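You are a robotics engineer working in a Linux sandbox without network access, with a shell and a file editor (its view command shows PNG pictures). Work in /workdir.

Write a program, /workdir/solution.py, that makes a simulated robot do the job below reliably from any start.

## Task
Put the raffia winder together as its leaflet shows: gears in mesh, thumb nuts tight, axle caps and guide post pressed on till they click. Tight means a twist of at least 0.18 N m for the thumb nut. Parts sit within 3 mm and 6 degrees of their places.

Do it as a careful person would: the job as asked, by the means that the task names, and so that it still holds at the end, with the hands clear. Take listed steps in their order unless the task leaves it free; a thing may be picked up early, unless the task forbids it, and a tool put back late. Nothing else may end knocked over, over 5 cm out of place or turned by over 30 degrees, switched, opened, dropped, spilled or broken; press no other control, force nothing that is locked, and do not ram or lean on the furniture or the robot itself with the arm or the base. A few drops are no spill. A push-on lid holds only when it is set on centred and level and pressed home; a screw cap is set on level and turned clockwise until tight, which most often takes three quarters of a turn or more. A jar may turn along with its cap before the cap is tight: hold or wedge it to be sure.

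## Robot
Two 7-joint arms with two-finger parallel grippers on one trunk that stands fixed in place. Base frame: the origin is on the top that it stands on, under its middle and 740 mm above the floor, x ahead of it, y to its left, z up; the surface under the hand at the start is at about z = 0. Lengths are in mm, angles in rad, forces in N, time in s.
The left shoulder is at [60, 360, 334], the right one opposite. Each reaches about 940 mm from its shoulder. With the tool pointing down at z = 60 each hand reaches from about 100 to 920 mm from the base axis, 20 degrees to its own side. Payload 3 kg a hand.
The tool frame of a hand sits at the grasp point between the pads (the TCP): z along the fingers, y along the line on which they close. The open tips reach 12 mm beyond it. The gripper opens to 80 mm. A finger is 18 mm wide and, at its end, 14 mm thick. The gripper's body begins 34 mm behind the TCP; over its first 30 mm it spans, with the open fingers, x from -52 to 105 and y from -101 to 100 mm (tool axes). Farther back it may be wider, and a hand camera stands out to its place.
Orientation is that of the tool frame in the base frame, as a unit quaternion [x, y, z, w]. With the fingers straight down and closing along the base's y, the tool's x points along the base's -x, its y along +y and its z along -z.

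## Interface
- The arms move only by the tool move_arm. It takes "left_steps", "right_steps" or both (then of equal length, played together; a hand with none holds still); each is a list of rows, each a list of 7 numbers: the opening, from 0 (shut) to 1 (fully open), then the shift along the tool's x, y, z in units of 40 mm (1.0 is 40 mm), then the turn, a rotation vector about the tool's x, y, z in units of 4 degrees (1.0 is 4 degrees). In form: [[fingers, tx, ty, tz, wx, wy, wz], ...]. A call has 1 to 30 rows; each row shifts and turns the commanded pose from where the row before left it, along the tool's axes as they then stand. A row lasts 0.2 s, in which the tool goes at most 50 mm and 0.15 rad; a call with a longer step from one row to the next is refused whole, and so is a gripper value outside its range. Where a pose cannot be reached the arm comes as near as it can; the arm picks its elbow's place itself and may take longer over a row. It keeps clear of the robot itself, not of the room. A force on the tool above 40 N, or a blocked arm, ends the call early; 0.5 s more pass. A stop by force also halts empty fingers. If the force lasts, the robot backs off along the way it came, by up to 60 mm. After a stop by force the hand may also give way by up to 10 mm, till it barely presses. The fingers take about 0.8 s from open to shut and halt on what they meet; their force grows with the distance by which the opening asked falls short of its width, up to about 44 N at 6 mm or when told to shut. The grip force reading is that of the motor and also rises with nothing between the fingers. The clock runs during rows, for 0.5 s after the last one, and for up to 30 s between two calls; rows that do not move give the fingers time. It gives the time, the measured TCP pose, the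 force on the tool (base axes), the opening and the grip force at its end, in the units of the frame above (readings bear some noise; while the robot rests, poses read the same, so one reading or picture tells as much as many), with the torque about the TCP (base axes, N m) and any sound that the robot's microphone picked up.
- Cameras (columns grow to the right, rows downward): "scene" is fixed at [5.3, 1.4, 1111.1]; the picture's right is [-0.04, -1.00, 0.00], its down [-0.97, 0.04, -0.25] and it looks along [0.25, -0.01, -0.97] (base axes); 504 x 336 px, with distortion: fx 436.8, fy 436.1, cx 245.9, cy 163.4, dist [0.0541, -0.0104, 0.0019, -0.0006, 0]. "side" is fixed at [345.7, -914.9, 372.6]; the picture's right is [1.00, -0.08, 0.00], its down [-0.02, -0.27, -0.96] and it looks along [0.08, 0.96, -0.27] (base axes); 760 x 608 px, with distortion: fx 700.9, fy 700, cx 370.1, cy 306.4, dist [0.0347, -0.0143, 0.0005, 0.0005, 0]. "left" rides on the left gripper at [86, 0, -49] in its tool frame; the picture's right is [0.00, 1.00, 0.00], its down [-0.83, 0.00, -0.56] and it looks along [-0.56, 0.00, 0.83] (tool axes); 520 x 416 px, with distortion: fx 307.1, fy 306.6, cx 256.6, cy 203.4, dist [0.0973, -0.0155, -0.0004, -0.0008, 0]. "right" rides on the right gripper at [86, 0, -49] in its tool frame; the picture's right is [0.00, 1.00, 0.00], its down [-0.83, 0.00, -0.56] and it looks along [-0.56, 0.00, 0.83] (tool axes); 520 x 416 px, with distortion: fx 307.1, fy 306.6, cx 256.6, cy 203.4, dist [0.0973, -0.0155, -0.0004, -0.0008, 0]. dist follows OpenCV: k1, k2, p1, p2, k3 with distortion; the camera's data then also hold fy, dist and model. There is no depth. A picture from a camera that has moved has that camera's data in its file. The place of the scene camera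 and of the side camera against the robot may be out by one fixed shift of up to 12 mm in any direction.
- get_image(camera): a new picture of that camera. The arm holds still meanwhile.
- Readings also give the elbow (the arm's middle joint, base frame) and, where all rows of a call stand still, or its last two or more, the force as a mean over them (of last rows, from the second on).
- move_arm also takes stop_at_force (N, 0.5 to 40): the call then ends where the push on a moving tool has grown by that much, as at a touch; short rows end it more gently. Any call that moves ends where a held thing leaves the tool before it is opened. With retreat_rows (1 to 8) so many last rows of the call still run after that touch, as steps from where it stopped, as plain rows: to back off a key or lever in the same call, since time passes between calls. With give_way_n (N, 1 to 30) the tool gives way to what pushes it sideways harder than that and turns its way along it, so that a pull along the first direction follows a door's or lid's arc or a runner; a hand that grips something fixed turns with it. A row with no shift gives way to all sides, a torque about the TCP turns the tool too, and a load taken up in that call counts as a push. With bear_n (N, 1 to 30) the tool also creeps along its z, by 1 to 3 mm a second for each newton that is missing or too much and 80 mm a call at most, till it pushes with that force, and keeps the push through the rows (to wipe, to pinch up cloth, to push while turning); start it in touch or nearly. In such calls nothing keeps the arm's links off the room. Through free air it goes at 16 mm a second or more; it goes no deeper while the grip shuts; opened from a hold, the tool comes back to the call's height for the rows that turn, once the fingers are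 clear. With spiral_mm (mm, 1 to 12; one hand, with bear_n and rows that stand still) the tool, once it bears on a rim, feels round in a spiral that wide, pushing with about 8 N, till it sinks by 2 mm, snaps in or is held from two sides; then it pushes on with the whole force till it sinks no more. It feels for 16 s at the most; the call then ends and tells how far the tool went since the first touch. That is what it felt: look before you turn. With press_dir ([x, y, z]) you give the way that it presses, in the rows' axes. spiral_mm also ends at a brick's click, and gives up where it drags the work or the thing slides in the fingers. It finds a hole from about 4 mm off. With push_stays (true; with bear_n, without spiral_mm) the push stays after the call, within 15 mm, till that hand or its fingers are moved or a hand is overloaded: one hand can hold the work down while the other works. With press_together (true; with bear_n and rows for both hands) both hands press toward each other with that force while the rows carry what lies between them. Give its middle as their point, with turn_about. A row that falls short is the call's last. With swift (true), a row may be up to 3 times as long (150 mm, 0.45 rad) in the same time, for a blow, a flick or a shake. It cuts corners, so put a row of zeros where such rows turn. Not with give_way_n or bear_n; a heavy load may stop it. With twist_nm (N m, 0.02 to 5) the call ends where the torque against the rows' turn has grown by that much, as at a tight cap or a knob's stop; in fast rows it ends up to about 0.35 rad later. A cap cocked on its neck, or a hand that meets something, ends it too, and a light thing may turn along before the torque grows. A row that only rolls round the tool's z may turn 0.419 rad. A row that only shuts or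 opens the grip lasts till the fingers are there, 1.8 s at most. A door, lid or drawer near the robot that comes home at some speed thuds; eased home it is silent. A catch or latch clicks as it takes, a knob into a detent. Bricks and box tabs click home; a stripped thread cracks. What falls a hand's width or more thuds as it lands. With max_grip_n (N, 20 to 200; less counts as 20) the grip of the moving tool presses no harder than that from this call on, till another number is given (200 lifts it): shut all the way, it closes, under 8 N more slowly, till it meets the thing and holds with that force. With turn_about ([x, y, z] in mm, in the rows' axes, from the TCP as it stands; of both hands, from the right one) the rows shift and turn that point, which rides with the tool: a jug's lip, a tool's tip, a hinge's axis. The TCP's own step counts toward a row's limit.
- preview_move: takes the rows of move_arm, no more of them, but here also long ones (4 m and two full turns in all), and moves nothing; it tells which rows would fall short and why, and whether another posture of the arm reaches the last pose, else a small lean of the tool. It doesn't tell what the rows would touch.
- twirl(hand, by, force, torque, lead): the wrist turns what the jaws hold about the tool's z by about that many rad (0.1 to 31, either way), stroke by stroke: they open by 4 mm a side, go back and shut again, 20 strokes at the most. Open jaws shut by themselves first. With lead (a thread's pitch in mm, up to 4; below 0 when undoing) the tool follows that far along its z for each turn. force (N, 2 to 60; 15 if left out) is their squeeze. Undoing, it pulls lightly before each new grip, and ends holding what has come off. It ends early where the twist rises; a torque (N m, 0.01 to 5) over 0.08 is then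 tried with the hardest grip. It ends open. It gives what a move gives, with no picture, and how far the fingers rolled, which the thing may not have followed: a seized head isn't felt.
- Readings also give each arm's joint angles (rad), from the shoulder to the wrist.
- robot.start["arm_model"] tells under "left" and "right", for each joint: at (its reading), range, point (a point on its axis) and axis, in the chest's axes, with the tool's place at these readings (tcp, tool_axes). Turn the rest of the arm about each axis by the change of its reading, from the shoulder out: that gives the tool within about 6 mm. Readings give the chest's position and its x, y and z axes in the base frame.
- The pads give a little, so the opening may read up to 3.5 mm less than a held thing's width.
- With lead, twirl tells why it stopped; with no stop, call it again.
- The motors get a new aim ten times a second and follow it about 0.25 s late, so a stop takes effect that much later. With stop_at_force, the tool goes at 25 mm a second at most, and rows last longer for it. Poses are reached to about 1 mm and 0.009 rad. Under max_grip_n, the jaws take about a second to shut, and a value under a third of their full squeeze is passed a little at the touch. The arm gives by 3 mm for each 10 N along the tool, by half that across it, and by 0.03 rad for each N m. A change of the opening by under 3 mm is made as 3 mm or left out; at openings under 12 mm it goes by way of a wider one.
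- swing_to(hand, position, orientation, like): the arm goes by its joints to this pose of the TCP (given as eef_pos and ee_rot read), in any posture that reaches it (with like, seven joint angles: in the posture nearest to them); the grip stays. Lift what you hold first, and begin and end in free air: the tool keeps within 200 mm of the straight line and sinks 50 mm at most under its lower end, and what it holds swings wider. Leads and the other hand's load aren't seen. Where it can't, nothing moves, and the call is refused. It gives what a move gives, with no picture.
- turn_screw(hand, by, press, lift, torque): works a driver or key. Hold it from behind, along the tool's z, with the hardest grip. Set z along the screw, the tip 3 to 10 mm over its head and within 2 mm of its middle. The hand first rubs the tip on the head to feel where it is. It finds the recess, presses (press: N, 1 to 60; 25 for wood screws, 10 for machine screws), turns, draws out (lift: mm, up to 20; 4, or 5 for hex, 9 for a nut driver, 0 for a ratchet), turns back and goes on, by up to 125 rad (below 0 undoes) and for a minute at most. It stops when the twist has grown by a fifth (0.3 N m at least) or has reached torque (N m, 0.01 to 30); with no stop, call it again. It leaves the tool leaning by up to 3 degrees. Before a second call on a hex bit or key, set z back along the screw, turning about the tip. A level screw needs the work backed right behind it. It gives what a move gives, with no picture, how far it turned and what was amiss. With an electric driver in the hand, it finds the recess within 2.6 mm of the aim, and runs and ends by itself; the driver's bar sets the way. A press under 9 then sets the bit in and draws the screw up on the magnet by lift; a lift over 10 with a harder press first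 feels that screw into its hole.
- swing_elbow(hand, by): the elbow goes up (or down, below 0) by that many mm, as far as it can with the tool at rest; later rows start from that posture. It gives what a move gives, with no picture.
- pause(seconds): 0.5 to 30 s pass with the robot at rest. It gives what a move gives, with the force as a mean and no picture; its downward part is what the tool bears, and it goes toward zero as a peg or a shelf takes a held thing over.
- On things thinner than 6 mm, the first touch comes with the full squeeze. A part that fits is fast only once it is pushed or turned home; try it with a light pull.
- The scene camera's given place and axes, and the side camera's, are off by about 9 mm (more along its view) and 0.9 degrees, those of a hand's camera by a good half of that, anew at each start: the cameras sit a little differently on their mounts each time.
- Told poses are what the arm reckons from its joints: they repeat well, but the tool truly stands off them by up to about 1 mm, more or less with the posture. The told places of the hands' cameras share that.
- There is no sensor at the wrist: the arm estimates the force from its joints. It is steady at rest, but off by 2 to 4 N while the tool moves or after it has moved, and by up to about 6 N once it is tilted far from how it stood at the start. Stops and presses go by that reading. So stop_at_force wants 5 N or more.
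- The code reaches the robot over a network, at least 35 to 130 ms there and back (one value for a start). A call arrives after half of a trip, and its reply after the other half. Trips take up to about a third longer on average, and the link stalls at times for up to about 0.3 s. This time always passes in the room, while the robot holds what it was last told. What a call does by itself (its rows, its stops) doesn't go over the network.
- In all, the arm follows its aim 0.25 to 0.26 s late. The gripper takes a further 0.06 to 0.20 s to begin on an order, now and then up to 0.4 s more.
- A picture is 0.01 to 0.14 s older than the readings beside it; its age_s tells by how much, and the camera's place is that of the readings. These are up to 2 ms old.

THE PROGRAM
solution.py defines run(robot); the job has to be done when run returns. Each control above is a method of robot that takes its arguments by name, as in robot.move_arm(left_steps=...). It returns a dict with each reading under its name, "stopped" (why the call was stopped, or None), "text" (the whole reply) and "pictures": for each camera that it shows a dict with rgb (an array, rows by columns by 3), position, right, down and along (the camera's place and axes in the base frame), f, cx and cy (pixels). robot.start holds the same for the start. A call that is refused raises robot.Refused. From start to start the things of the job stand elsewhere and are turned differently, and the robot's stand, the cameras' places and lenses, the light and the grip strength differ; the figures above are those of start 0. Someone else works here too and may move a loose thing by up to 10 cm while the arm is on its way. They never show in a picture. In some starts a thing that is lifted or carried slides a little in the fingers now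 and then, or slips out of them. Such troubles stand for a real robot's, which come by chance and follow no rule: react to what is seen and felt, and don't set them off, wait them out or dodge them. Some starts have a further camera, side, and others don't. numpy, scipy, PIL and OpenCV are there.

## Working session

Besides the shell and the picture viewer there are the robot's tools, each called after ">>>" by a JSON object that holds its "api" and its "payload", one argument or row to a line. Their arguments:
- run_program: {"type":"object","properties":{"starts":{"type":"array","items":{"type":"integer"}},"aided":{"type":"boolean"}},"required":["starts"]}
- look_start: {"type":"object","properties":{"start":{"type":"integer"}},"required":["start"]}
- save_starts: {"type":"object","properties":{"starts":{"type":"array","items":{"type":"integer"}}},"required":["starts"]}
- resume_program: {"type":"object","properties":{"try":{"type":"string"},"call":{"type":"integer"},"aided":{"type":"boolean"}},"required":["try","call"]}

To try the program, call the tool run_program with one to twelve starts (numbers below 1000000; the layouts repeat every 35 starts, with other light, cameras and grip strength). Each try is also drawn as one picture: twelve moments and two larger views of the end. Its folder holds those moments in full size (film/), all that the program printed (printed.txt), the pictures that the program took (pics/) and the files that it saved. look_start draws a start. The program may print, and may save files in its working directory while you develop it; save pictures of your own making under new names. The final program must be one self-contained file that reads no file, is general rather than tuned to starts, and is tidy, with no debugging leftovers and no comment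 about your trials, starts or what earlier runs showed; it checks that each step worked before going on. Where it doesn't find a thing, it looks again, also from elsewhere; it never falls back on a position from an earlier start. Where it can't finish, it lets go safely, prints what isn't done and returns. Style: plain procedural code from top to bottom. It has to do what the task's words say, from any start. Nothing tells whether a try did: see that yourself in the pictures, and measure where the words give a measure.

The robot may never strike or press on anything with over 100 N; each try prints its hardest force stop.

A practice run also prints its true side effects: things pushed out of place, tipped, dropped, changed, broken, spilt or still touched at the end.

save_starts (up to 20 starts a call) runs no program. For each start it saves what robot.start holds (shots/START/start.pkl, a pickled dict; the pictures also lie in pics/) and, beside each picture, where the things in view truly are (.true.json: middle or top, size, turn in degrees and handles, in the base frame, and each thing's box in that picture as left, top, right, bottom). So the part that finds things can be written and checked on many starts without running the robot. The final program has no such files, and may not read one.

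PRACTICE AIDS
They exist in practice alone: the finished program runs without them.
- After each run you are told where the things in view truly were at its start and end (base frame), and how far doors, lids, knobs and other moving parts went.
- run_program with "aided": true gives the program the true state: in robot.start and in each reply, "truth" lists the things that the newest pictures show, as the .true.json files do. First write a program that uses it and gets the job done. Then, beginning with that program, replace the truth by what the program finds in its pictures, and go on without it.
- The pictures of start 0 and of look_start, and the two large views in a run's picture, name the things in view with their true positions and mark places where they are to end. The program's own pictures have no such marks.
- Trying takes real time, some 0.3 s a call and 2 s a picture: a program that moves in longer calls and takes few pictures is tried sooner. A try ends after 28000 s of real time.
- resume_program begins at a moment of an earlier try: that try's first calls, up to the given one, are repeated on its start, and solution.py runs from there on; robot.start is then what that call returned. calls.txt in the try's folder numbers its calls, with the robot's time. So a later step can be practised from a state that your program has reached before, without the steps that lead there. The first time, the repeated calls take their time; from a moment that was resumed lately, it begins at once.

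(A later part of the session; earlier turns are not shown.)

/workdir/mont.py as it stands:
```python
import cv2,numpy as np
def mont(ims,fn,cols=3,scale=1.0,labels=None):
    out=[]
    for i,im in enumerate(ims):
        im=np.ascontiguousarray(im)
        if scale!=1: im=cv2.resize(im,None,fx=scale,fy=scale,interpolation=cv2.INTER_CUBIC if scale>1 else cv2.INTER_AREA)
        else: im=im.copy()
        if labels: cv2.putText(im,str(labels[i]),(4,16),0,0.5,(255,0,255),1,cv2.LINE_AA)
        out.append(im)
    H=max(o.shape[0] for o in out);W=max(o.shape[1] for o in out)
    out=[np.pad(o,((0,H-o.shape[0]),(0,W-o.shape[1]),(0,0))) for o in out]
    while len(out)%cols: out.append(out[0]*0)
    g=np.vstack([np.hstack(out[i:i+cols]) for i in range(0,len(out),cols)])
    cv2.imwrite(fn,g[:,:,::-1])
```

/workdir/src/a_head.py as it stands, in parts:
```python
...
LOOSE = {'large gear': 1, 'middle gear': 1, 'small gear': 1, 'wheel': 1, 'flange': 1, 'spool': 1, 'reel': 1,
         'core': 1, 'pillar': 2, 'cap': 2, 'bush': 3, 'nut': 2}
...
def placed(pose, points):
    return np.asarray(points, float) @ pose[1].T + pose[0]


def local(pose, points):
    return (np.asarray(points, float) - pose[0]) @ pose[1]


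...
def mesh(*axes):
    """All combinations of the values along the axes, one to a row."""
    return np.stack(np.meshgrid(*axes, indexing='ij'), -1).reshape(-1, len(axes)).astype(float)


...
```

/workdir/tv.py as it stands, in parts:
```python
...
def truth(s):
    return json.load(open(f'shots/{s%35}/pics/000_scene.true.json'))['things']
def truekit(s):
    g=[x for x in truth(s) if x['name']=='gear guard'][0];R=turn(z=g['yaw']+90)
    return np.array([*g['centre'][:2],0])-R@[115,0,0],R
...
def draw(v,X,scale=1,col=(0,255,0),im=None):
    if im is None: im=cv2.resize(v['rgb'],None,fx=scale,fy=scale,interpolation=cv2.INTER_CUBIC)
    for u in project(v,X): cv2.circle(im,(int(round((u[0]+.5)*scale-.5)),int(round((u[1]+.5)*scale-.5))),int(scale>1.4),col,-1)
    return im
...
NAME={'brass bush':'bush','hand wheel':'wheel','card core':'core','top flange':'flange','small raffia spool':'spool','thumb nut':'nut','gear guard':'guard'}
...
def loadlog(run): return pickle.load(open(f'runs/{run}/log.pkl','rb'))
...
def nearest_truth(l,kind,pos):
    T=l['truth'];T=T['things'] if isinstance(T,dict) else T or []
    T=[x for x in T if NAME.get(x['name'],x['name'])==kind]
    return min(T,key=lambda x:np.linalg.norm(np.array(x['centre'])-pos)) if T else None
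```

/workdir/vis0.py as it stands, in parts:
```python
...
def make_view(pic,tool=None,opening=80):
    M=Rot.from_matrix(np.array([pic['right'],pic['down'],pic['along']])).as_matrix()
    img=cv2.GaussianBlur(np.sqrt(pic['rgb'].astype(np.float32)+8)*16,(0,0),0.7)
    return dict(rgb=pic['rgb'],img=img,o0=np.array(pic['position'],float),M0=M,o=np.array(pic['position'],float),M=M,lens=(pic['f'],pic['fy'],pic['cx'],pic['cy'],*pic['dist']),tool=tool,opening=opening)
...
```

```bash
cd /workdir; sed -n '/===== 3 small/,$p' runs/047_start190/dev.txt | cut -c1-250 | head -70; echo; sed -n '/===== 4 middle/,$p' runs/047_start185/dev.txt | cut -c1-250 | head -40
```

```text
[117] ===== 3 small gear t 214.7
[123] pick small gear [ 216.8 -267.     0. ] r184 y-1 t35 ro0 score 0.76 True w 19.8 err [ 0.8 -0.  -0.1] tilt 0 yawerr 0.4
[125] DROP small gear [ 380.4 -348.7   94.8] kit [  -4.5 -213.7   94.8] 15
[127] search ['small gear'] []
[134] found [([544.0, -304.0, 20.0], 109, 0.54, 'err [-3.  -0.   0.3] tilt 110 yawerr -2.5')]
[144] shove True small gear
[144] search ['small gear'] []
[150] found [([524.0, -328.0, 20.0], 109, 0.52, 'err [ 0.4 -0.   0.4] tilt 110 yawerr -17.5')]
[159] pick small gear [ 525.1 -326.6   20.2] l833 y-165 t25 ro0 score 0.69 True LEAN 109 w 34.6 err [1.2 1.  0.7] tilt 110 yawerr 17.9
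[165] set down True [422.3 425.2  90.6] l368 y5 t62 ro0
[165] search ['small gear'] []
[172] found [([403.0, 417.0, 20.0], 109, 0.54, 'err [-1.5  0.3  0.5] tilt 110 yawerr 16.6')]
[178] pick small gear [401.5 416.4  20.1] l343 y10 t0 ro0 score 0.62 True LEAN 109 w 34.6 err [-3.  -0.4  0.6] tilt 110 yawerr -17.8
[181]   move_ l [396.3 424.7  22.2] F [ 0.4 -1.2  2.8] Mz -0.14 w 34.6 | row 8 (left hand): the force on the tool changed by as much as was asked; the comman | 
[183] set down True [396.  424.2  86.9] l342 y3 t55 ro-1
[183] search ['small gear'] []
[190] found [([361.0, 414.0, 20.0], 109, 0.51, 'err [-1.4 -0.3  0.6] tilt 110 yawerr 14.2')]
[196] pick small gear [359.7 414.1  20.3] l301 y0 t0 ro0 score 0.59 True LEAN 109 w 34.6 err [-2.7 -0.6  0.8] tilt 110 yawerr 15.3
[199]   move_ l [394.5 444.4  21.8] F [ 1.4 -0.5  2. ] Mz -0.02 w 34.6 | row 9 (left hand): the force on the tool changed by as much as was asked; the comman | 
[201] set down True [394.8 444.   86.3] l345 y0 t55 ro-1
[201] search ['small gear'] []
[208] found [([371.0, 438.0, 20.0], 109, 0.52, 'err [-1.4  0.2  0.4] tilt 110 yawerr -14.5')]
[214] pick small gear [370.2 439.5  20. ] l317 y5 t0 ro0 score 0.57 True LEAN 109 w 34.6 err [-2.5  1.4  0.6] tilt 110 yawerr -15.0
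[219] set down True [436.5 444.9  85.5] l386 y3 t55 ro0
[219] search ['small gear'] []
[229] found [([403.0, 437.0, 20.0], 109, 0.53, 'err [0.2 0.2 0.8] tilt 110 yawerr -12.9')]
[232] pick small gear [402.3 429.3  20.4] l347 y9 t0 ro0 score 0.55 False LEAN 109 w 47.5 err [-1.2 -3.8  1. ] tilt 110 yawerr 11.7
[238] pick small gear [402.3 430.8  20.4] l345 y-2 t0 ro0 score 0.57 True LEAN 109 w 34.6 err [-1.2 -2.3  0.9] tilt 110 yawerr 11.5
[243] set down True [414.8 444.2  85.2] l365 y2 t55 ro0
[243] search ['small gear'] []
[253] found [([390.0, 439.0, 20.0], 109, 0.51, 'err [ 0.4 -0.8  0.7] tilt 110 yawerr -12.9')]
[259] pick small gear [387.4 439.3  20.4] l335 y7 t0 ro0 score 0.56 True LEAN 109 w 34.6 err [-2.5  0.4  0.9] tilt 110 yawerr -14.6
[262]   move_ l [396.7 444.1  21.5] F [0.4 0.  2. ] Mz 0.08 w 34.6 | row 9 (left hand): the force on the tool changed by as much as was asked; the comman | 
[264] set down True [395.7 444.3  85.4] l346 y2 t55 ro2
[264] search ['small gear'] []
[271] found [([367.0, 435.0, 20.0], 109, 0.51, 'err [-1.6  0.3  0.6] tilt 110 yawerr 13.6')]
[277] pick small gear [367.  432.1  20.1] l311 y-3 t0 ro0 score 0.59 True LEAN 109 w 34.6 err [-1.5 -1.9  0.6] tilt 110 yawerr 12.3
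[280]   swing l [435.3 444.3  51.7] F [ 0.2 -0.8  1.1] Mz -0.13 w 34.6 |  | left hand out of reach, approached as far as the arm can: row 1
[283] set down True [435.4 444.1  83. ] l385 y3 t55 ro1
[283] search ['small gear'] []
[293] found [([415.0, 440.0, 20.0], 109, 0.54, 'err [-0.1  0.7  0.7] tilt 110 yawerr 11.6')]
[299] pick small gear [413.8 437.5  20.2] l360 y-4 t0 ro0 score 0.57 True LEAN 109 w 34.6 err [-1.7 -1.6  0.8] tilt 110 yawerr 12.3
[304] set down True [415.7 443.4  83.8] l365 y1 t55 ro-1
[304] search ['small gear'] []
[311] found [([392.0, 437.0, 20.0], 109, 0.51, 'err [-0.9 -0.6  0.6] tilt 110 yawerr -14.4')]
[317] pick small gear [390.5 436.4  20.1] l336 y8 t0 ro0 score 0.61 True LEAN 109 w 34.6 err [-2.1 -0.9  0.6] tilt 110 yawerr -15.3
[320]   move_ l [395.1 443.3  21.1] F [ 0.9 -0.2  1.8] Mz 0.0 w 34.6 | row 9 (left hand): the force on the tool changed by as much as was asked; the comman | 
[322] set down True [395.4 444.2  85.9] l346 y1 t55 ro1
[322] search ['small gear'] []
[329] found [([377.0, 437.0, 20.0], 109, 0.51, 'err [-0.5  0.1  0.5] tilt 110 yawerr 14.6')]
[335] pick small gear [375.6 435.2  20. ] l322 y-5 t0 ro0 score 0.59 True LEAN 109 w 34.6 err [-1.9 -1.9  0.5] tilt 110 yawerr 15.4
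[338]   move_ l [436.3 444.   20.9] F [ 0.9 -0.7  1.4] Mz -0.04 w 34.6 | row 8 (left hand): the force on the tool changed by as much as was asked; the comman | 
[340] set down True [436.4 443.7  85.2] l386 y2 t55 ro-1
[340] search ['small gear'] []
[347] found [([401.0, 434.0, 20.0], 109, 0.55, 'err [-1.7  0.4  0.5] tilt 110 yawerr 15.2')]
[353] pick small gear [400.7 432.9  19.9] l344 y-1 t0 ro0 score 0.58 True LEAN 109 w 34.6 err [-1.8 -0.6  0.4] tilt 110 yawerr 14.8
[356]   move_ l [396.  444.   21.1] F [2.1 1.5 1. ] Mz 0.03 w 34.6 | row 9 (left hand): the force on the tool changed by as much as was asked; the comman | 
[358] set down True [395.3 444.4  84.8] l346 y1 t55 ro0
[358] search ['small gear'] []
[362] found [([368.0, 438.0, 20.0], 109, 0.51, 'err [-0.  -0.8  0.5] tilt 110 yawerr -11.7')]
[365] pick small gear [367.8 435.1  20. ] l314 y7 t0 ro0 score 0.59 False LEAN 109 w 47.5 err [-1.6 -0.8  0.5] tilt 110 yawerr 15.1
[371] pick small gear [367.9 435.2  19.8] l312 y-2 t0 ro0 score 0.61 True LEAN 109 w 34.6 err [-1.5 -0.8  0.4] tilt 110 yawerr 15.2
[374]   move_ l [437.1 444.7  21.1] F [ 2.2 -0.1  1.5] Mz -0.1 w 34.6 | row 9 (left hand): the force on the tool changed by as much as was asked; the comman | 
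[376] set down True [436.3 444.6  85. ] l386 y2 t55 ro-0
[376] search ['small gear'] []
[383] found [([415.0, 438.0, 20.0], 109, 0.52, 'err [-0.8  0.4  0.5] tilt 110 yawerr 13.2')]
[389]   move_ l [408.7 438.1  82.9] F [1.4 0.1 0.3] Mz -0.01 w 0.0 | row 4 (left hand): the held thing left the tool; the commanded pose is now the measu | 
[389] search ['small gear'] []
[393] found [([474.0, 433.0, 20.0], 109, 0.55, 'err [-0.8  0.1  0.4] tilt 110 yawerr 17.0')]
[399] pick small gear [475.3 433.   20. ] l429 y4 t53 ro0 score 0.56 True LEAN 109 w 34.6 err [ 0.7 -0.5  0.5] tilt 110 yawerr 13.7

[129] ===== 4 middle gear t 222.2
[133]   swing l [291.1 687.9 331.2] F [0.6 0.3 0.9] Mz 0.12 w 28.8 |  | left hand out of reach, approached as far as the arm can: row 1
[139] pick middle gear [ 414.5 -523.2   -0.3] r390 y-5 t0 ro0 score 0.84 True w 19.5 err [ 0.5 -1.2 -0.9] tilt 0 yawerr -0.1
[141] DROP middle gear [ 433.  -310.2  210.6] kit [  97.9 -224.9  210.6] 0
[142]   move_ r [ 432.9 -310.3  210.5] F [-0.9 -1.   0.2] Mz -0.26 w 34.7 |  | heard: thud
[143] caught False
[143] search ['middle gear'] []
[174]   swing r [  72.8 -124.1  213. ] F [-3.2 -1.8 -1.1] Mz -0.18 w 80.0 |  | right hand out of reach, approached as far as the arm can: row 1
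[178]   swing r [ 289.1 -687.2  330.8] F [-0.3  0.5  1.1] Mz -0.21 w 80.0 |  | right hand out of reach, approached as far as the arm can: row 1
[185]   swing l [ 90.7 110.1 215.5] F [-0.4 -1.   0.3] Mz -0.15 w 79.7 |  | left hand out of reach, approached as far as the arm can: row 1
[198]   swing l [289.5 688.2 329.3] F [-0.1 -0.8  0.9] Mz 0.05 w 79.7 |  | left hand out of reach, approached as far as the arm can: row 1
[255] ELBOW right [-1.2 -0.1 -1.2  2.9  0.3  1.2  0.2] [-11.1, -387.0, 651.9]
[277] found []
[280]   swing l [ 443.2 -127.3   78.9] F [0.3 0.2 0.4] Mz 0.0 w 71.9 |  | left hand out of reach, approached as far as the arm can: row 1
[284] pick guard [450.3 -83.8  12.2] l619 y-38 t0 ro0 score 1 True w 43.7 err [ 0.3  1.2 -0.3] tilt 0 yawerr 0.1
[287] grip 0.73 moved [-0.8 -0.3 -0. ] [ 0.  -0.1 -0.4] err [1.  1.  0.4] tilt 0 yawerr 0.1
[288]   move_ l [209.1  -0.7  12.4] F [-0.3 -0.4  1.2] Mz 0.12 w 43.7 | row 9 (left hand): the force on the tool changed by as much as was asked; the comman | 
[290] set down True [208.5   0.   57. ] l389 y-38 t0 ro0
[290] search ['middle gear'] []
[319]   swing r [  74.1 -123.6  211.9] F [-1.7 -1.2 -0.2] Mz 0.02 w 80.0 |  | right hand out of reach, approached as far as the arm can: row 1
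[326]   swing r [ 289.  -685.9  330.9] F [-2.7  1.1 -0.4] Mz -0.21 w 80.0 |  | right hand out of reach, approached as far as the arm can: row 1
[333] ELBOW right [ 0.4 -0.3  1.   2.8  0.2  1.5 -0.2] [-10.1, -312.0, 649.9]
[339]   swing l [ 90.5 109.4 215.5] F [ 1.2 -0.5 -0.7] Mz -0.01 w 79.7 |  | left hand out of reach, approached as far as the arm can: row 1
[343]   swing l [288.1 687.8 329.9] F [ 1.  -0.9  0.6] Mz 0.02 w 79.7 |  | left hand out of reach, approached as far as the arm can: row 1
[379] ELBOW right [ 0.3 -0.3  1.1  2.7  0.6  1.1  0.1] [-28.0, -312.0, 644.9]
[380]   swing r [ 93.5 -64.7 157.5] F [ 0.1  1.2 -1. ] Mz -0.06 w 80.0 |  | right hand out of reach, approached as far as the arm can: row 1
[387]   swing r [ 290.4 -688.   330.1] F [-1.  -0.8  0. ] Mz -0.12 w 80.0 |  | right hand out of reach, approached as far as the arm can: row 1
[394] ELBOW right [ 0.  -0.1  1.3  2.8  0.1  1.3 -0.1] [52.2, -280.3, 649.9]
[439] ELBOW right [ 0.2 -0.6  1.1  2.9  1.1  1.3  0.3] [-113.2, -310.9, 607.0]
[440]   swing r [102.9 -83.3 153.6] F [-1.4 -0.1 -0.9] Mz -0.07 w 80.0 |  | right hand out of reach, approached as far as the arm can: row 1
[458] ELBOW left [ 0.5 -0.4  0.9  2.8  0.6  1.1  0. ] [-42.9, 337.9, 643.0]
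[459]   swing l [ 93.5 106.6 153.5] F [ 0.2 -0.3  0. ] Mz -0.01 w 79.7 |  | left hand out of reach, approached as far as the arm can: row 1
[463]   swing l [290.8 686.8 329.9] F [ 1.4  0.9 -0.3] Mz 0.03 w 79.7 |  | left hand out of reach, approached as far as the arm can: row 1
[475] ELBOW right [-1.  -0.4 -1.6  2.9  0.1  1.2  0.5] [-74.9, -312.0, 627.1]
[476]   swing r [ -16.7 -532.4  124.8] F [-0.9  0.7 -0.6] Mz -0.24 w 80.0 |  | right hand out of reach, approached as far as the arm can: row 1
[482] found []
[482] search ['middle gear'] []
[512]   swing r [  73.5 -124.1  213.3] F [-1.6 -1.2  0.2] Mz -0.13 w 80.0 |  | right hand out of reach, approached as far as the arm can: row 1
[519]   swing r [ 287.9 -685.3  329.1] F [-1.5  0.   0. ] Mz 0.04 w 80.0 |  | right hand out of reach, approached as far as the arm can: row 1
[532]   swing l [ 89.1 110.7 215.1] F [-0.2  0.4 -0.8] Mz 0.03 w 79.7 |  | left hand out of reach, approached as far as the arm can: row 1
```

```bash
cd /workdir; sed -n '/===== 3 small/,$p' runs/047_start190/dev.txt | cut -c1-250 | sed -n '70,120p' | grep -v "swing\|ELBOW"; cat runs/047_start190/printed.txt | tail -5; export OMP_NUM_THREADS=1 OPENBLAS_NUM_THREADS=1 PYTHONPATH=.:$PYTHONPATH; cat > /tmp/a.py <<'E'
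from tv import *
L=loadlog('047_start190')
for i,l in enumerate(L):
    n=int(l['name'].split()[0])
    if n>398 and n<470:
        x=nearest_truth(l,'small gear',np.array([470,450,0]))
        S=pickle.loads(l['state'])
        print(i,l['name'],l['hand'],x and (x['centre'],x['tilt']),[(p['kind'],p['pose'][0].round(),round(float(p['score']),2)) for p in S['loose'] if p['kind']=='small gear'], local(S['kit']['right'],np.array([469,450,0])))
E
python /tmp/a.py
```

```text
[399] pick small gear [475.3 433.   20. ] l429 y4 t53 ro0 score 0.56 True LEAN 109 w 34.6 err [ 0.7 -0.5  0.5] tilt 110 yawerr 13.7
[402]   move_ l [466.5 451.5  17. ] F [ 0.8 -0.1 -0.2] Mz 0.02 w 34.6 | row 8 (left hand): the force on the tool changed by as much as was asked; the comman | 
[404] set down True [466.  451.1  78.3] l416 y-132 t-28 ro-3
[404] search ['small gear'] []
[535] found []
[545] pick guard [ 486.3 -133.7   12.2] l685 y-38 t0 ro4 score 1 False w 55.5 err [-13.7   1.3  -0.3] tilt 0 yawerr 0.1
[551] pick guard [ 485.1 -133.6   11.9] l685 y-38 t0 ro4 score 1 True w 43.7 err [-0.9  0.4 -0.6] tilt 0 yawerr -0.1
[555] grip 0.84 moved [ 0.2  0.3 -0.3] [ 0.  -0.1  0.4] err [ 0.   0.6 -0.2] tilt 0 yawerr 0.2
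[556]   move_ l [602.9 138.1  14.7] F [-0.1 -1.   0.5] Mz -0.03 w 43.7 | row 9 (left hand): the force on the tool changed by as much as was asked; the comman | 
[558] set down True [602.6 138.6  59.7] l586 y22 t-0 ro4
[558] search ['small gear'] []
[745] found []
[745] search ['small gear'] []
[927] found []
[929] end t 2202.5 cpu 650
The small gear has slipped from the fingers.
The small gear has slipped from the fingers.
Stopped: no small gear is to be seen. Not fitted: small gear, middle gear, large gear, pillar, pillar, guard, nut, nut, wheel, reel, core, flange, cap, cap, spool, post
72 408 small gear left ([469.0, 450.0, 20.0], 0) [] [ 84.19 584.98   0.  ]
73 411 small gear left ([469.0, 450.0, 20.0], 0) [] [ 84.19 584.98   0.  ]
74 414 small gear left ([469.0, 450.0, 20.0], 0) [] [ 84.19 584.98   0.  ]
75 417 small gear left ([469.0, 450.0, 20.0], 0) [] [ 84.19 584.98   0.  ]
76 420 small gear left ([469.0, 450.0, 20.0], 0) [] [ 84.19 584.98   0.  ]
77 423 small gear left ([469.0, 450.0, 20.0], 0) [] [ 84.19 584.98   0.  ]
78 426 small gear left ([469.0, 450.0, 20.0], 0) [] [ 84.19 584.98   0.  ]
79 429 small gear left ([469.0, 450.0, 20.0], 0) [] [ 84.19 584.98   0.  ]
80 434 small gear right ([469.0, 450.0, 20.0], 0) [] [ 84.19 584.98   0.  ]
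81 438 small gear right ([469.0, 450.0, 20.0], 0) [] [ 84.19 584.98   0.  ]
82 441 small gear right ([469.0, 450.0, 20.0], 0) [] [ 84.19 584.98   0.  ]
83 444 small gear right ([469.0, 450.0, 20.0], 0) [] [ 84.19 584.98   0.  ]
84 447 small gear right ([469.0, 450.0, 20.0], 0) [] [ 84.19 584.98   0.  ]
85 450 small gear right ([469.0, 450.0, 20.0], 0) [] [ 84.19 584.98   0.  ]
86 454 small gear right ([469.0, 450.0, 20.0], 0) [] [ 84.19 584.98   0.  ]
87 459 small gear left ([469.0, 450.0, 20.0], 0) [] [ 84.19 584.98   0.  ]
88 462 small gear left ([469.0, 450.0, 20.0], 0) [] [ 84.19 584.98   0.  ]
89 465 small gear left ([469.0, 450.0, 20.0], 0) [] [ 84.19 584.98   0.  ]
90 468 small gear left ([469.0, 450.0, 20.0], 0) [] [ 84.19 584.98   0.  ]
```

View /workdir/runs/047_start190/film.png

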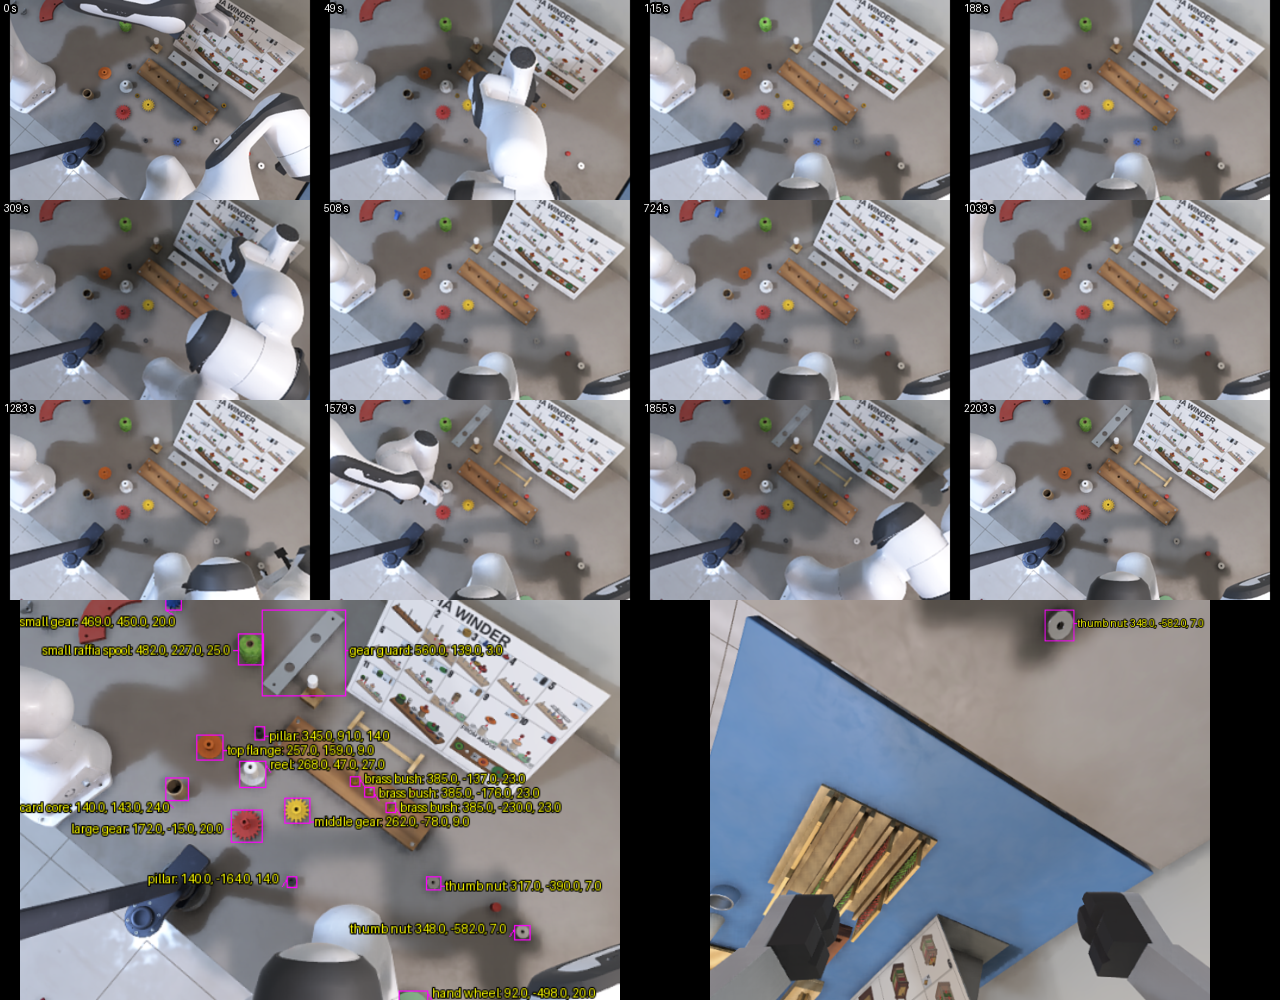

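```bash
cd /workdir; export OMP_NUM_THREADS=1 OPENBLAS_NUM_THREADS=1 PYTHONPATH=.:$PYTHONPATH; cat > /tmp/a.py <<'E'
from tv import *
ims=[]
for s in [15,0,3,7,9,11,13,20,22,26,29,33]:
    st=pickle.load(open(f'shots/{s}/start.pkl','rb'))
    v=make_view(st['pictures']['scene']); v['rgb']=st['pictures']['scene']['rgb']
    kit=truekit(s)
    im=v['rgb'].copy()
    for y in (-580,580): im=draw(v,placed(kit,mesh(range(-400,391,8),[y],[0])),1,(0,255,0),im)
    for y in (-700,700): im=draw(v,placed(kit,mesh(range(-400,391,8),[y],[0])),1,(255,255,0),im)
    for y in (-480,480): im=draw(v,placed(kit,mesh(range(-400,391,8),[y],[0])),1,(0,255,255),im)
    ims.append(im)
W=np.vstack([np.hstack(ims[i:i+3]) for i in range(0,12,3)])
cv2.imwrite('v/a.png',W[...,::-1])
ys=[]
for s in range(35):
    kit=truekit(s)
    ys+= [local(kit,np.array(x['centre']))[:2] for x in truth(s) if NAME.get(x['name'],x['name']) in LOOSE]
ys=np.array(ys);print(ys.min(0),ys.max(0))
E
python /tmp/a.py
```

```text
[-307. -453.] [285. 468.]
```

View /workdir/v/a.png

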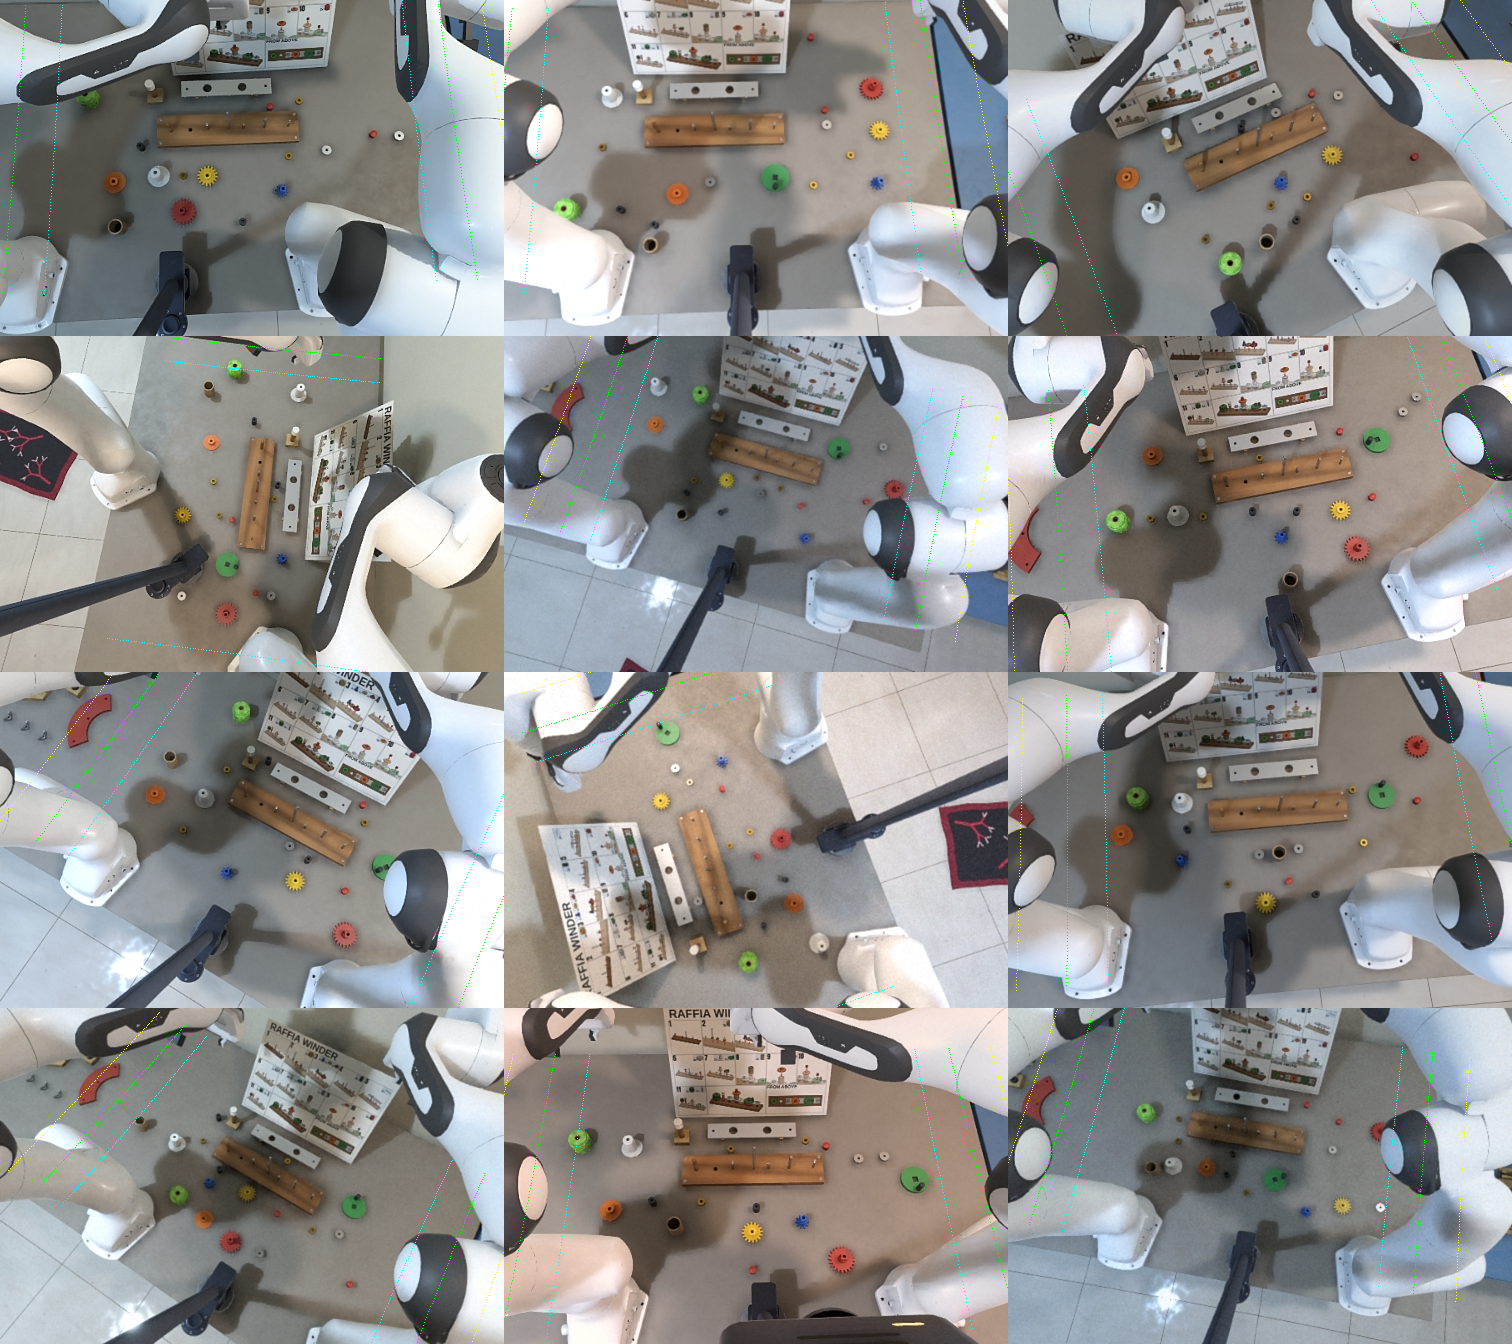

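```bash
cd /workdir; for f in runs/0[34]*/dev.txt; do sed -n '/===== 8 guard/,/===== 9/p' $f | grep -E "lowered|grip |move_|spiral" | tr '\n' '|' | sed "s#^#$(basename $(dirname $f)) #" | sed 's/moved [^e]*//g' | cut -c1-330; echo; done | grep lowered | awk '{print}' | sed 's/row [0-9]* ([a-z]* hand): the force on the tool changed by as much as was asked; the comma[n]*/STOP/g' | cut -c1-260 | tail -75
```

```text
030_start22 [400] grip 0.51 err [ 0.2 -0.3  0.6] tilt 0 yawerr 0.2|[405]   move_ r [ 335.5 -230.4   56.7] F [-1.1 -0.4  2.2] Mz -0.02 w 43.5 | STOP | |[405] lowered True 46.8 off [0.6 0.5]|
030_start26 [394] grip 0.52 err [0.5 0.5 0.3] tilt 0 yawerr -0.7|[397] lowered True 47.0 off [-0.3  0.8]|
031_start19 [237] grip 0.58 err [ 0.2 -0.7 -0.1] tilt 0 yawerr 0.1|[241]   move_ r [ 385.3 -180.3   57. ] F [-0.2  0.3  1.8] Mz -0.04 w 43.4 | STOP | |[241] lowered True 47.1 off [0.3 0.3]|
031_start28 [600] grip 0.61 err [ 0.4 -1.  -0.5] tilt 0 yawerr 0.1|[604] lowered True 46.7 off [-0.   0.3]|
031_start3 [251] grip 0.63 err [ 0.1 -1.2  0.5] tilt 0 yawerr -0.2|[254] lowered True 46.9 off [ 0.4 -0.6]|
031_start30 [216] grip 0.45 err [-0.  -0.   0.6] tilt 0 yawerr 0.4|[219] lowered True 48.3 off [0.1 0.7]|
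031_start32 [232] grip 0.72 e_ l [280.8  18.2  15.4] F [1.5 2.2 1.3] Mz 0.19 w 17.3 | STOP | |[249] grip 0.6 err [-0.  -0.6  0.2] tilt 1 yawerr 0.2|[254] lowered True 47.0 off [0.1 0.1]|
031_start33 [230] grip 0.57 err [-0.1 -0.3 -0.2] tilt 0 yawerr 0.3|[234]   move_ r [384.5 -29.2  58.5] F [-0.6 -1.5  0.6] Mz 0.2 w 43.4 | STOP | |[234] lowered True 48.7 off [-0.4  0.7]|
031_start34 [244] grip 0.56 err [ 0.7 -0.5  0.1] tilt 0 yawerr -0.2|[247] lowered True 47.2 off [ 0.1 -0.5]|
031_start56 [241] grip 0.62 err [-0.1 -0.8  0.2] tilt 0 yawerr -0.0|[246]   move_ r [ 334.1 -180.1   59.2] F [-1.9 -0.4  0.1] Mz -0.09 w 43.7 | STOP | |[246] lowered True 48.9 off [-0.7  0.3]|
032_start29 [218]   move_ r [468.6 -31.9 170.2] F [-0.4  1.2  1.8] Mz -0.03 w 1.3 | row 4 (right hand): the held thing left the tool; the commanded pose is now the meas | |[258] grip 0.63 err [-1.1 -0.   1.1] tilt 180 yawerr 0.4|[261] lowered True 47.1 off [-0
034_start1 [254] grip 0.54 err [ 0.6 -1.1  0.6] tilt 1 yawerr 0.2|[257]   move_ r [ 335.4 -229.6   57.2] F [-0.2  0.7 -1.7] Mz -0.11 w 43.7 | STOP | |[257] lowered True 47.2 off [ 0.  -0.3]|
034_start6 [228]   move_ r [483.9  23.7 170.2] F [2.  0.3 2.6] Mz -0.15 w 58.4 |  | heard: thud|[253] grip 0.54 err [ 0.1 -0.1  0.5] tilt 1 yawerr 0.1|[258] lowered True 46.9 off [ 0.2 -0. ]|
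034_start7 [269] grip 0.57 err [ 0.9 -0.1  0.2] tilt 0 yawerr 0.0|[272] lowered True 46.8 off [0.4 0.5]|
036_start36 [264] grip 0.56 err [ 1.1 -0.   0.4] tilt 0 yawerr 0.1|[267]   move_ r [ 335.9 -229.7   56.1] F [-0.5 -0.5 -1. ] Mz -0.09 w 43.6 | STOP | |[267] lowered True 46.9 off [ 0.1 -0.2]|
036_start37 [238] grip 0.67 err [ 0.9 -0.7 -0.1] tilt 0 yawerr 0.3|[242]   move_ r [ 385.3 -131.1   58. ] F [0.9 1.2 1.6] Mz 0.08 w 43.2 | STOP | |[242] lowered True 46.8 off [ 0.  -0.6]|
036_start38 [260] grip 0.52 err [ 0.5 -0.1 -0.4] tilt 0 yawerr -0.4|[264] lowered True 46.7 off [-0.6 -0.3]|
036_start43 [258] grip 0.69 err [-0.2 -0.3  0.6] tilt 0 yawerr 0.0|[262] lowered True 47.0 off [0.5 0. ]|
036_start44 [220] grip 0.57 err [ 0.6 -0.4 -0.7] tilt 0 yawerr -0.4|[224] lowered True 46.8 off [0.4 0.5]|
036_start45 [224] grip 0.58 err [ 0.8 -0.2  0.3] tilt 0 yawerr 0.2|[229]   move_ r [ 335.3 -180.1   56.6] F [-0.1  1.2 -0.5] Mz 0.16 w 43.7 | STOP | |[229] lowered True 46.8 off [0.4 0.1]|
036_start47 [240] grip 0.57 err [0.4 0.3 0.3] tilt 0 yawerr -0.1|[244] lowered True 49.0 off [0.7 0.1]|
037_start49 [241] grip 0.62 err [ 0.4 -0.3 -0.1] tilt 0 yawerr -0.2|[244]   move_ r [384.2 -27.9  57.8] F [-1.4 -0.5  1.7] Mz 0.07 w 43.5 | STOP | |[244] lowered True 47.0 off [0.2 0.5]|
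037_start50 [226] grip 0.53 err [0.1 0.1 0.2] tilt 0 yawerr -0.1|[229]   move_ r [ 384.3 -229.2   57.5] F [ 0.6 -0.7  1.7] Mz 0.13 w 43.5 | STOP | |[229] lowered True 46.9 off [-0.1  0.4]|
037_start51 [261] grip 0.66 err [-0.9 -0.4  0.3] tilt 0 yawerr -0.1|[266] lowered True 47.2 off [0.  0.6]|
037_start57 [283] grip 0.5 err [-0.1  0.7  0.4] tilt 0 yawerr -0.0|[286]   move_ r [ 335.4 -230.8   56.8] F [-2.9  0.8  2.2] Mz -0.03 w 43.5 | STOP | |[286] lowered True 46.4 off [ 0.8 -0.3]|
037_start58 [229] grip 0.65 err [ 0.6 -0.3 -0.1] tilt 0 yawerr -0.4|[232] lowered True 46.8 off [-0.1  0.6]|
037_start60 [222] grip 0.43 err [-0.7  0.3  1.1] tilt 0 yawerr 1.2|[226]   move_ r [ 384.9 -230.2   58.7] F [-0.2  0.2 -1.8] Mz 0.07 w 43.5 | STOP | |[226] lowered True 48.7 off [ 0.  -0.2]|
037_start63 [540] grip 0.66 err [ 0.9 -0.4 -0.2] tilt 0 yawerr -0.1|[544] lowered True 47.0 off [0.4 0.3]|
040_start126 [257] grip 0.69 err [-0.1 -1.2  0.6] tilt 0 yawerr 0.0|[261]   move_ r [ 335.  -180.7   56.2] F [-0.3  1.2  1.3] Mz 0.08 w 43.7 | STOP | |[261] lowered True 47.2 off [0.1 0. ]|
045_start143 [257] grip 0.52 err [ 0.3 -0.6  0.7] tilt 0 yawerr 0.1|[260] lowered True 47.7 off [ 0.5 -0.7]|
045_start158 [210] grip 0.49 err [0.4 1.2 2. ] tilt 2 yawerr 0.3|[214]   move_ r [ 384.  -130.9   60. ] F [ 0.8  0.2 -0.2] Mz 0.07 w 43.4 | STOP | |[214] lowered True 48.5 off [-0.1  0.3]|
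045_start168 [662]   move_ r [253.1 -90.   73.4] F [0.1 1.  0.5] Mz -0.09 w 26.9 | row 3 (right hand): the held thing left the tool; the commanded pose is now the meas | |[682] grip 0.6 err [ 0.9 -0.   0.1] tilt 0 yawerr 0.1|[685] lowered True 47.0 off [0.3 0.
045_start242 [199] grip 0.67 ed [-0.9  0.1 -0. ] [-0.  -0.   0.3] err [-0.6 -1.4  0.2] tilt 0 yawerr 0.7|[234] lowered True 46.9 off [0.5 0.6]|
047_start175 [306] grip 0.59 err [ 0.2 -0.4  0.1] tilt 0 yawerr 0.9|[309]   move_ r [385.3 -30.4  58. ] F [ 0.3  0.4 -1.1] Mz 0.11 w 43.7 | STOP | |[309] lowered True 48.4 off [-0.2 -0.3]|
047_start177 [284] grip 0.59 err [-0.3  0.6  0. ] tilt 0 yawerr 0.2|[288] lowered True 46.9 off [ 0.3 -0.5]|
047_start182 [400] grip 0.55 err [-0.1  0.2 -0.3] tilt 0 yawerr 0.7|[403] lowered True 48.8 off [0.7 0.1]|
047_start184 [364] grip 0.5 err [-0.3  0.2  0.8] tilt 0 yawerr -0.8|[367] lowered True 48.7 off [0.5 0.1]|
047_start186 [273] grip 0.53 err [-0.7 -0.6 -0.2] tilt 0 yawerr -0.0|[276] lowered True 46.8 off [0.7 0.8]|
047_start187 [287] grip 0.62 err [-0.2 -0.3  0.3] tilt 0 yawerr 0.6|[290] lowered True 47.2 off [-0.4  1. ]|
047_start188 [296] grip 0.63 err [-0.4  0.4 -0.1] tilt 0 yawerr 0.3|[299] lowered True 47.0 off [-0.1 -0.2]|
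```

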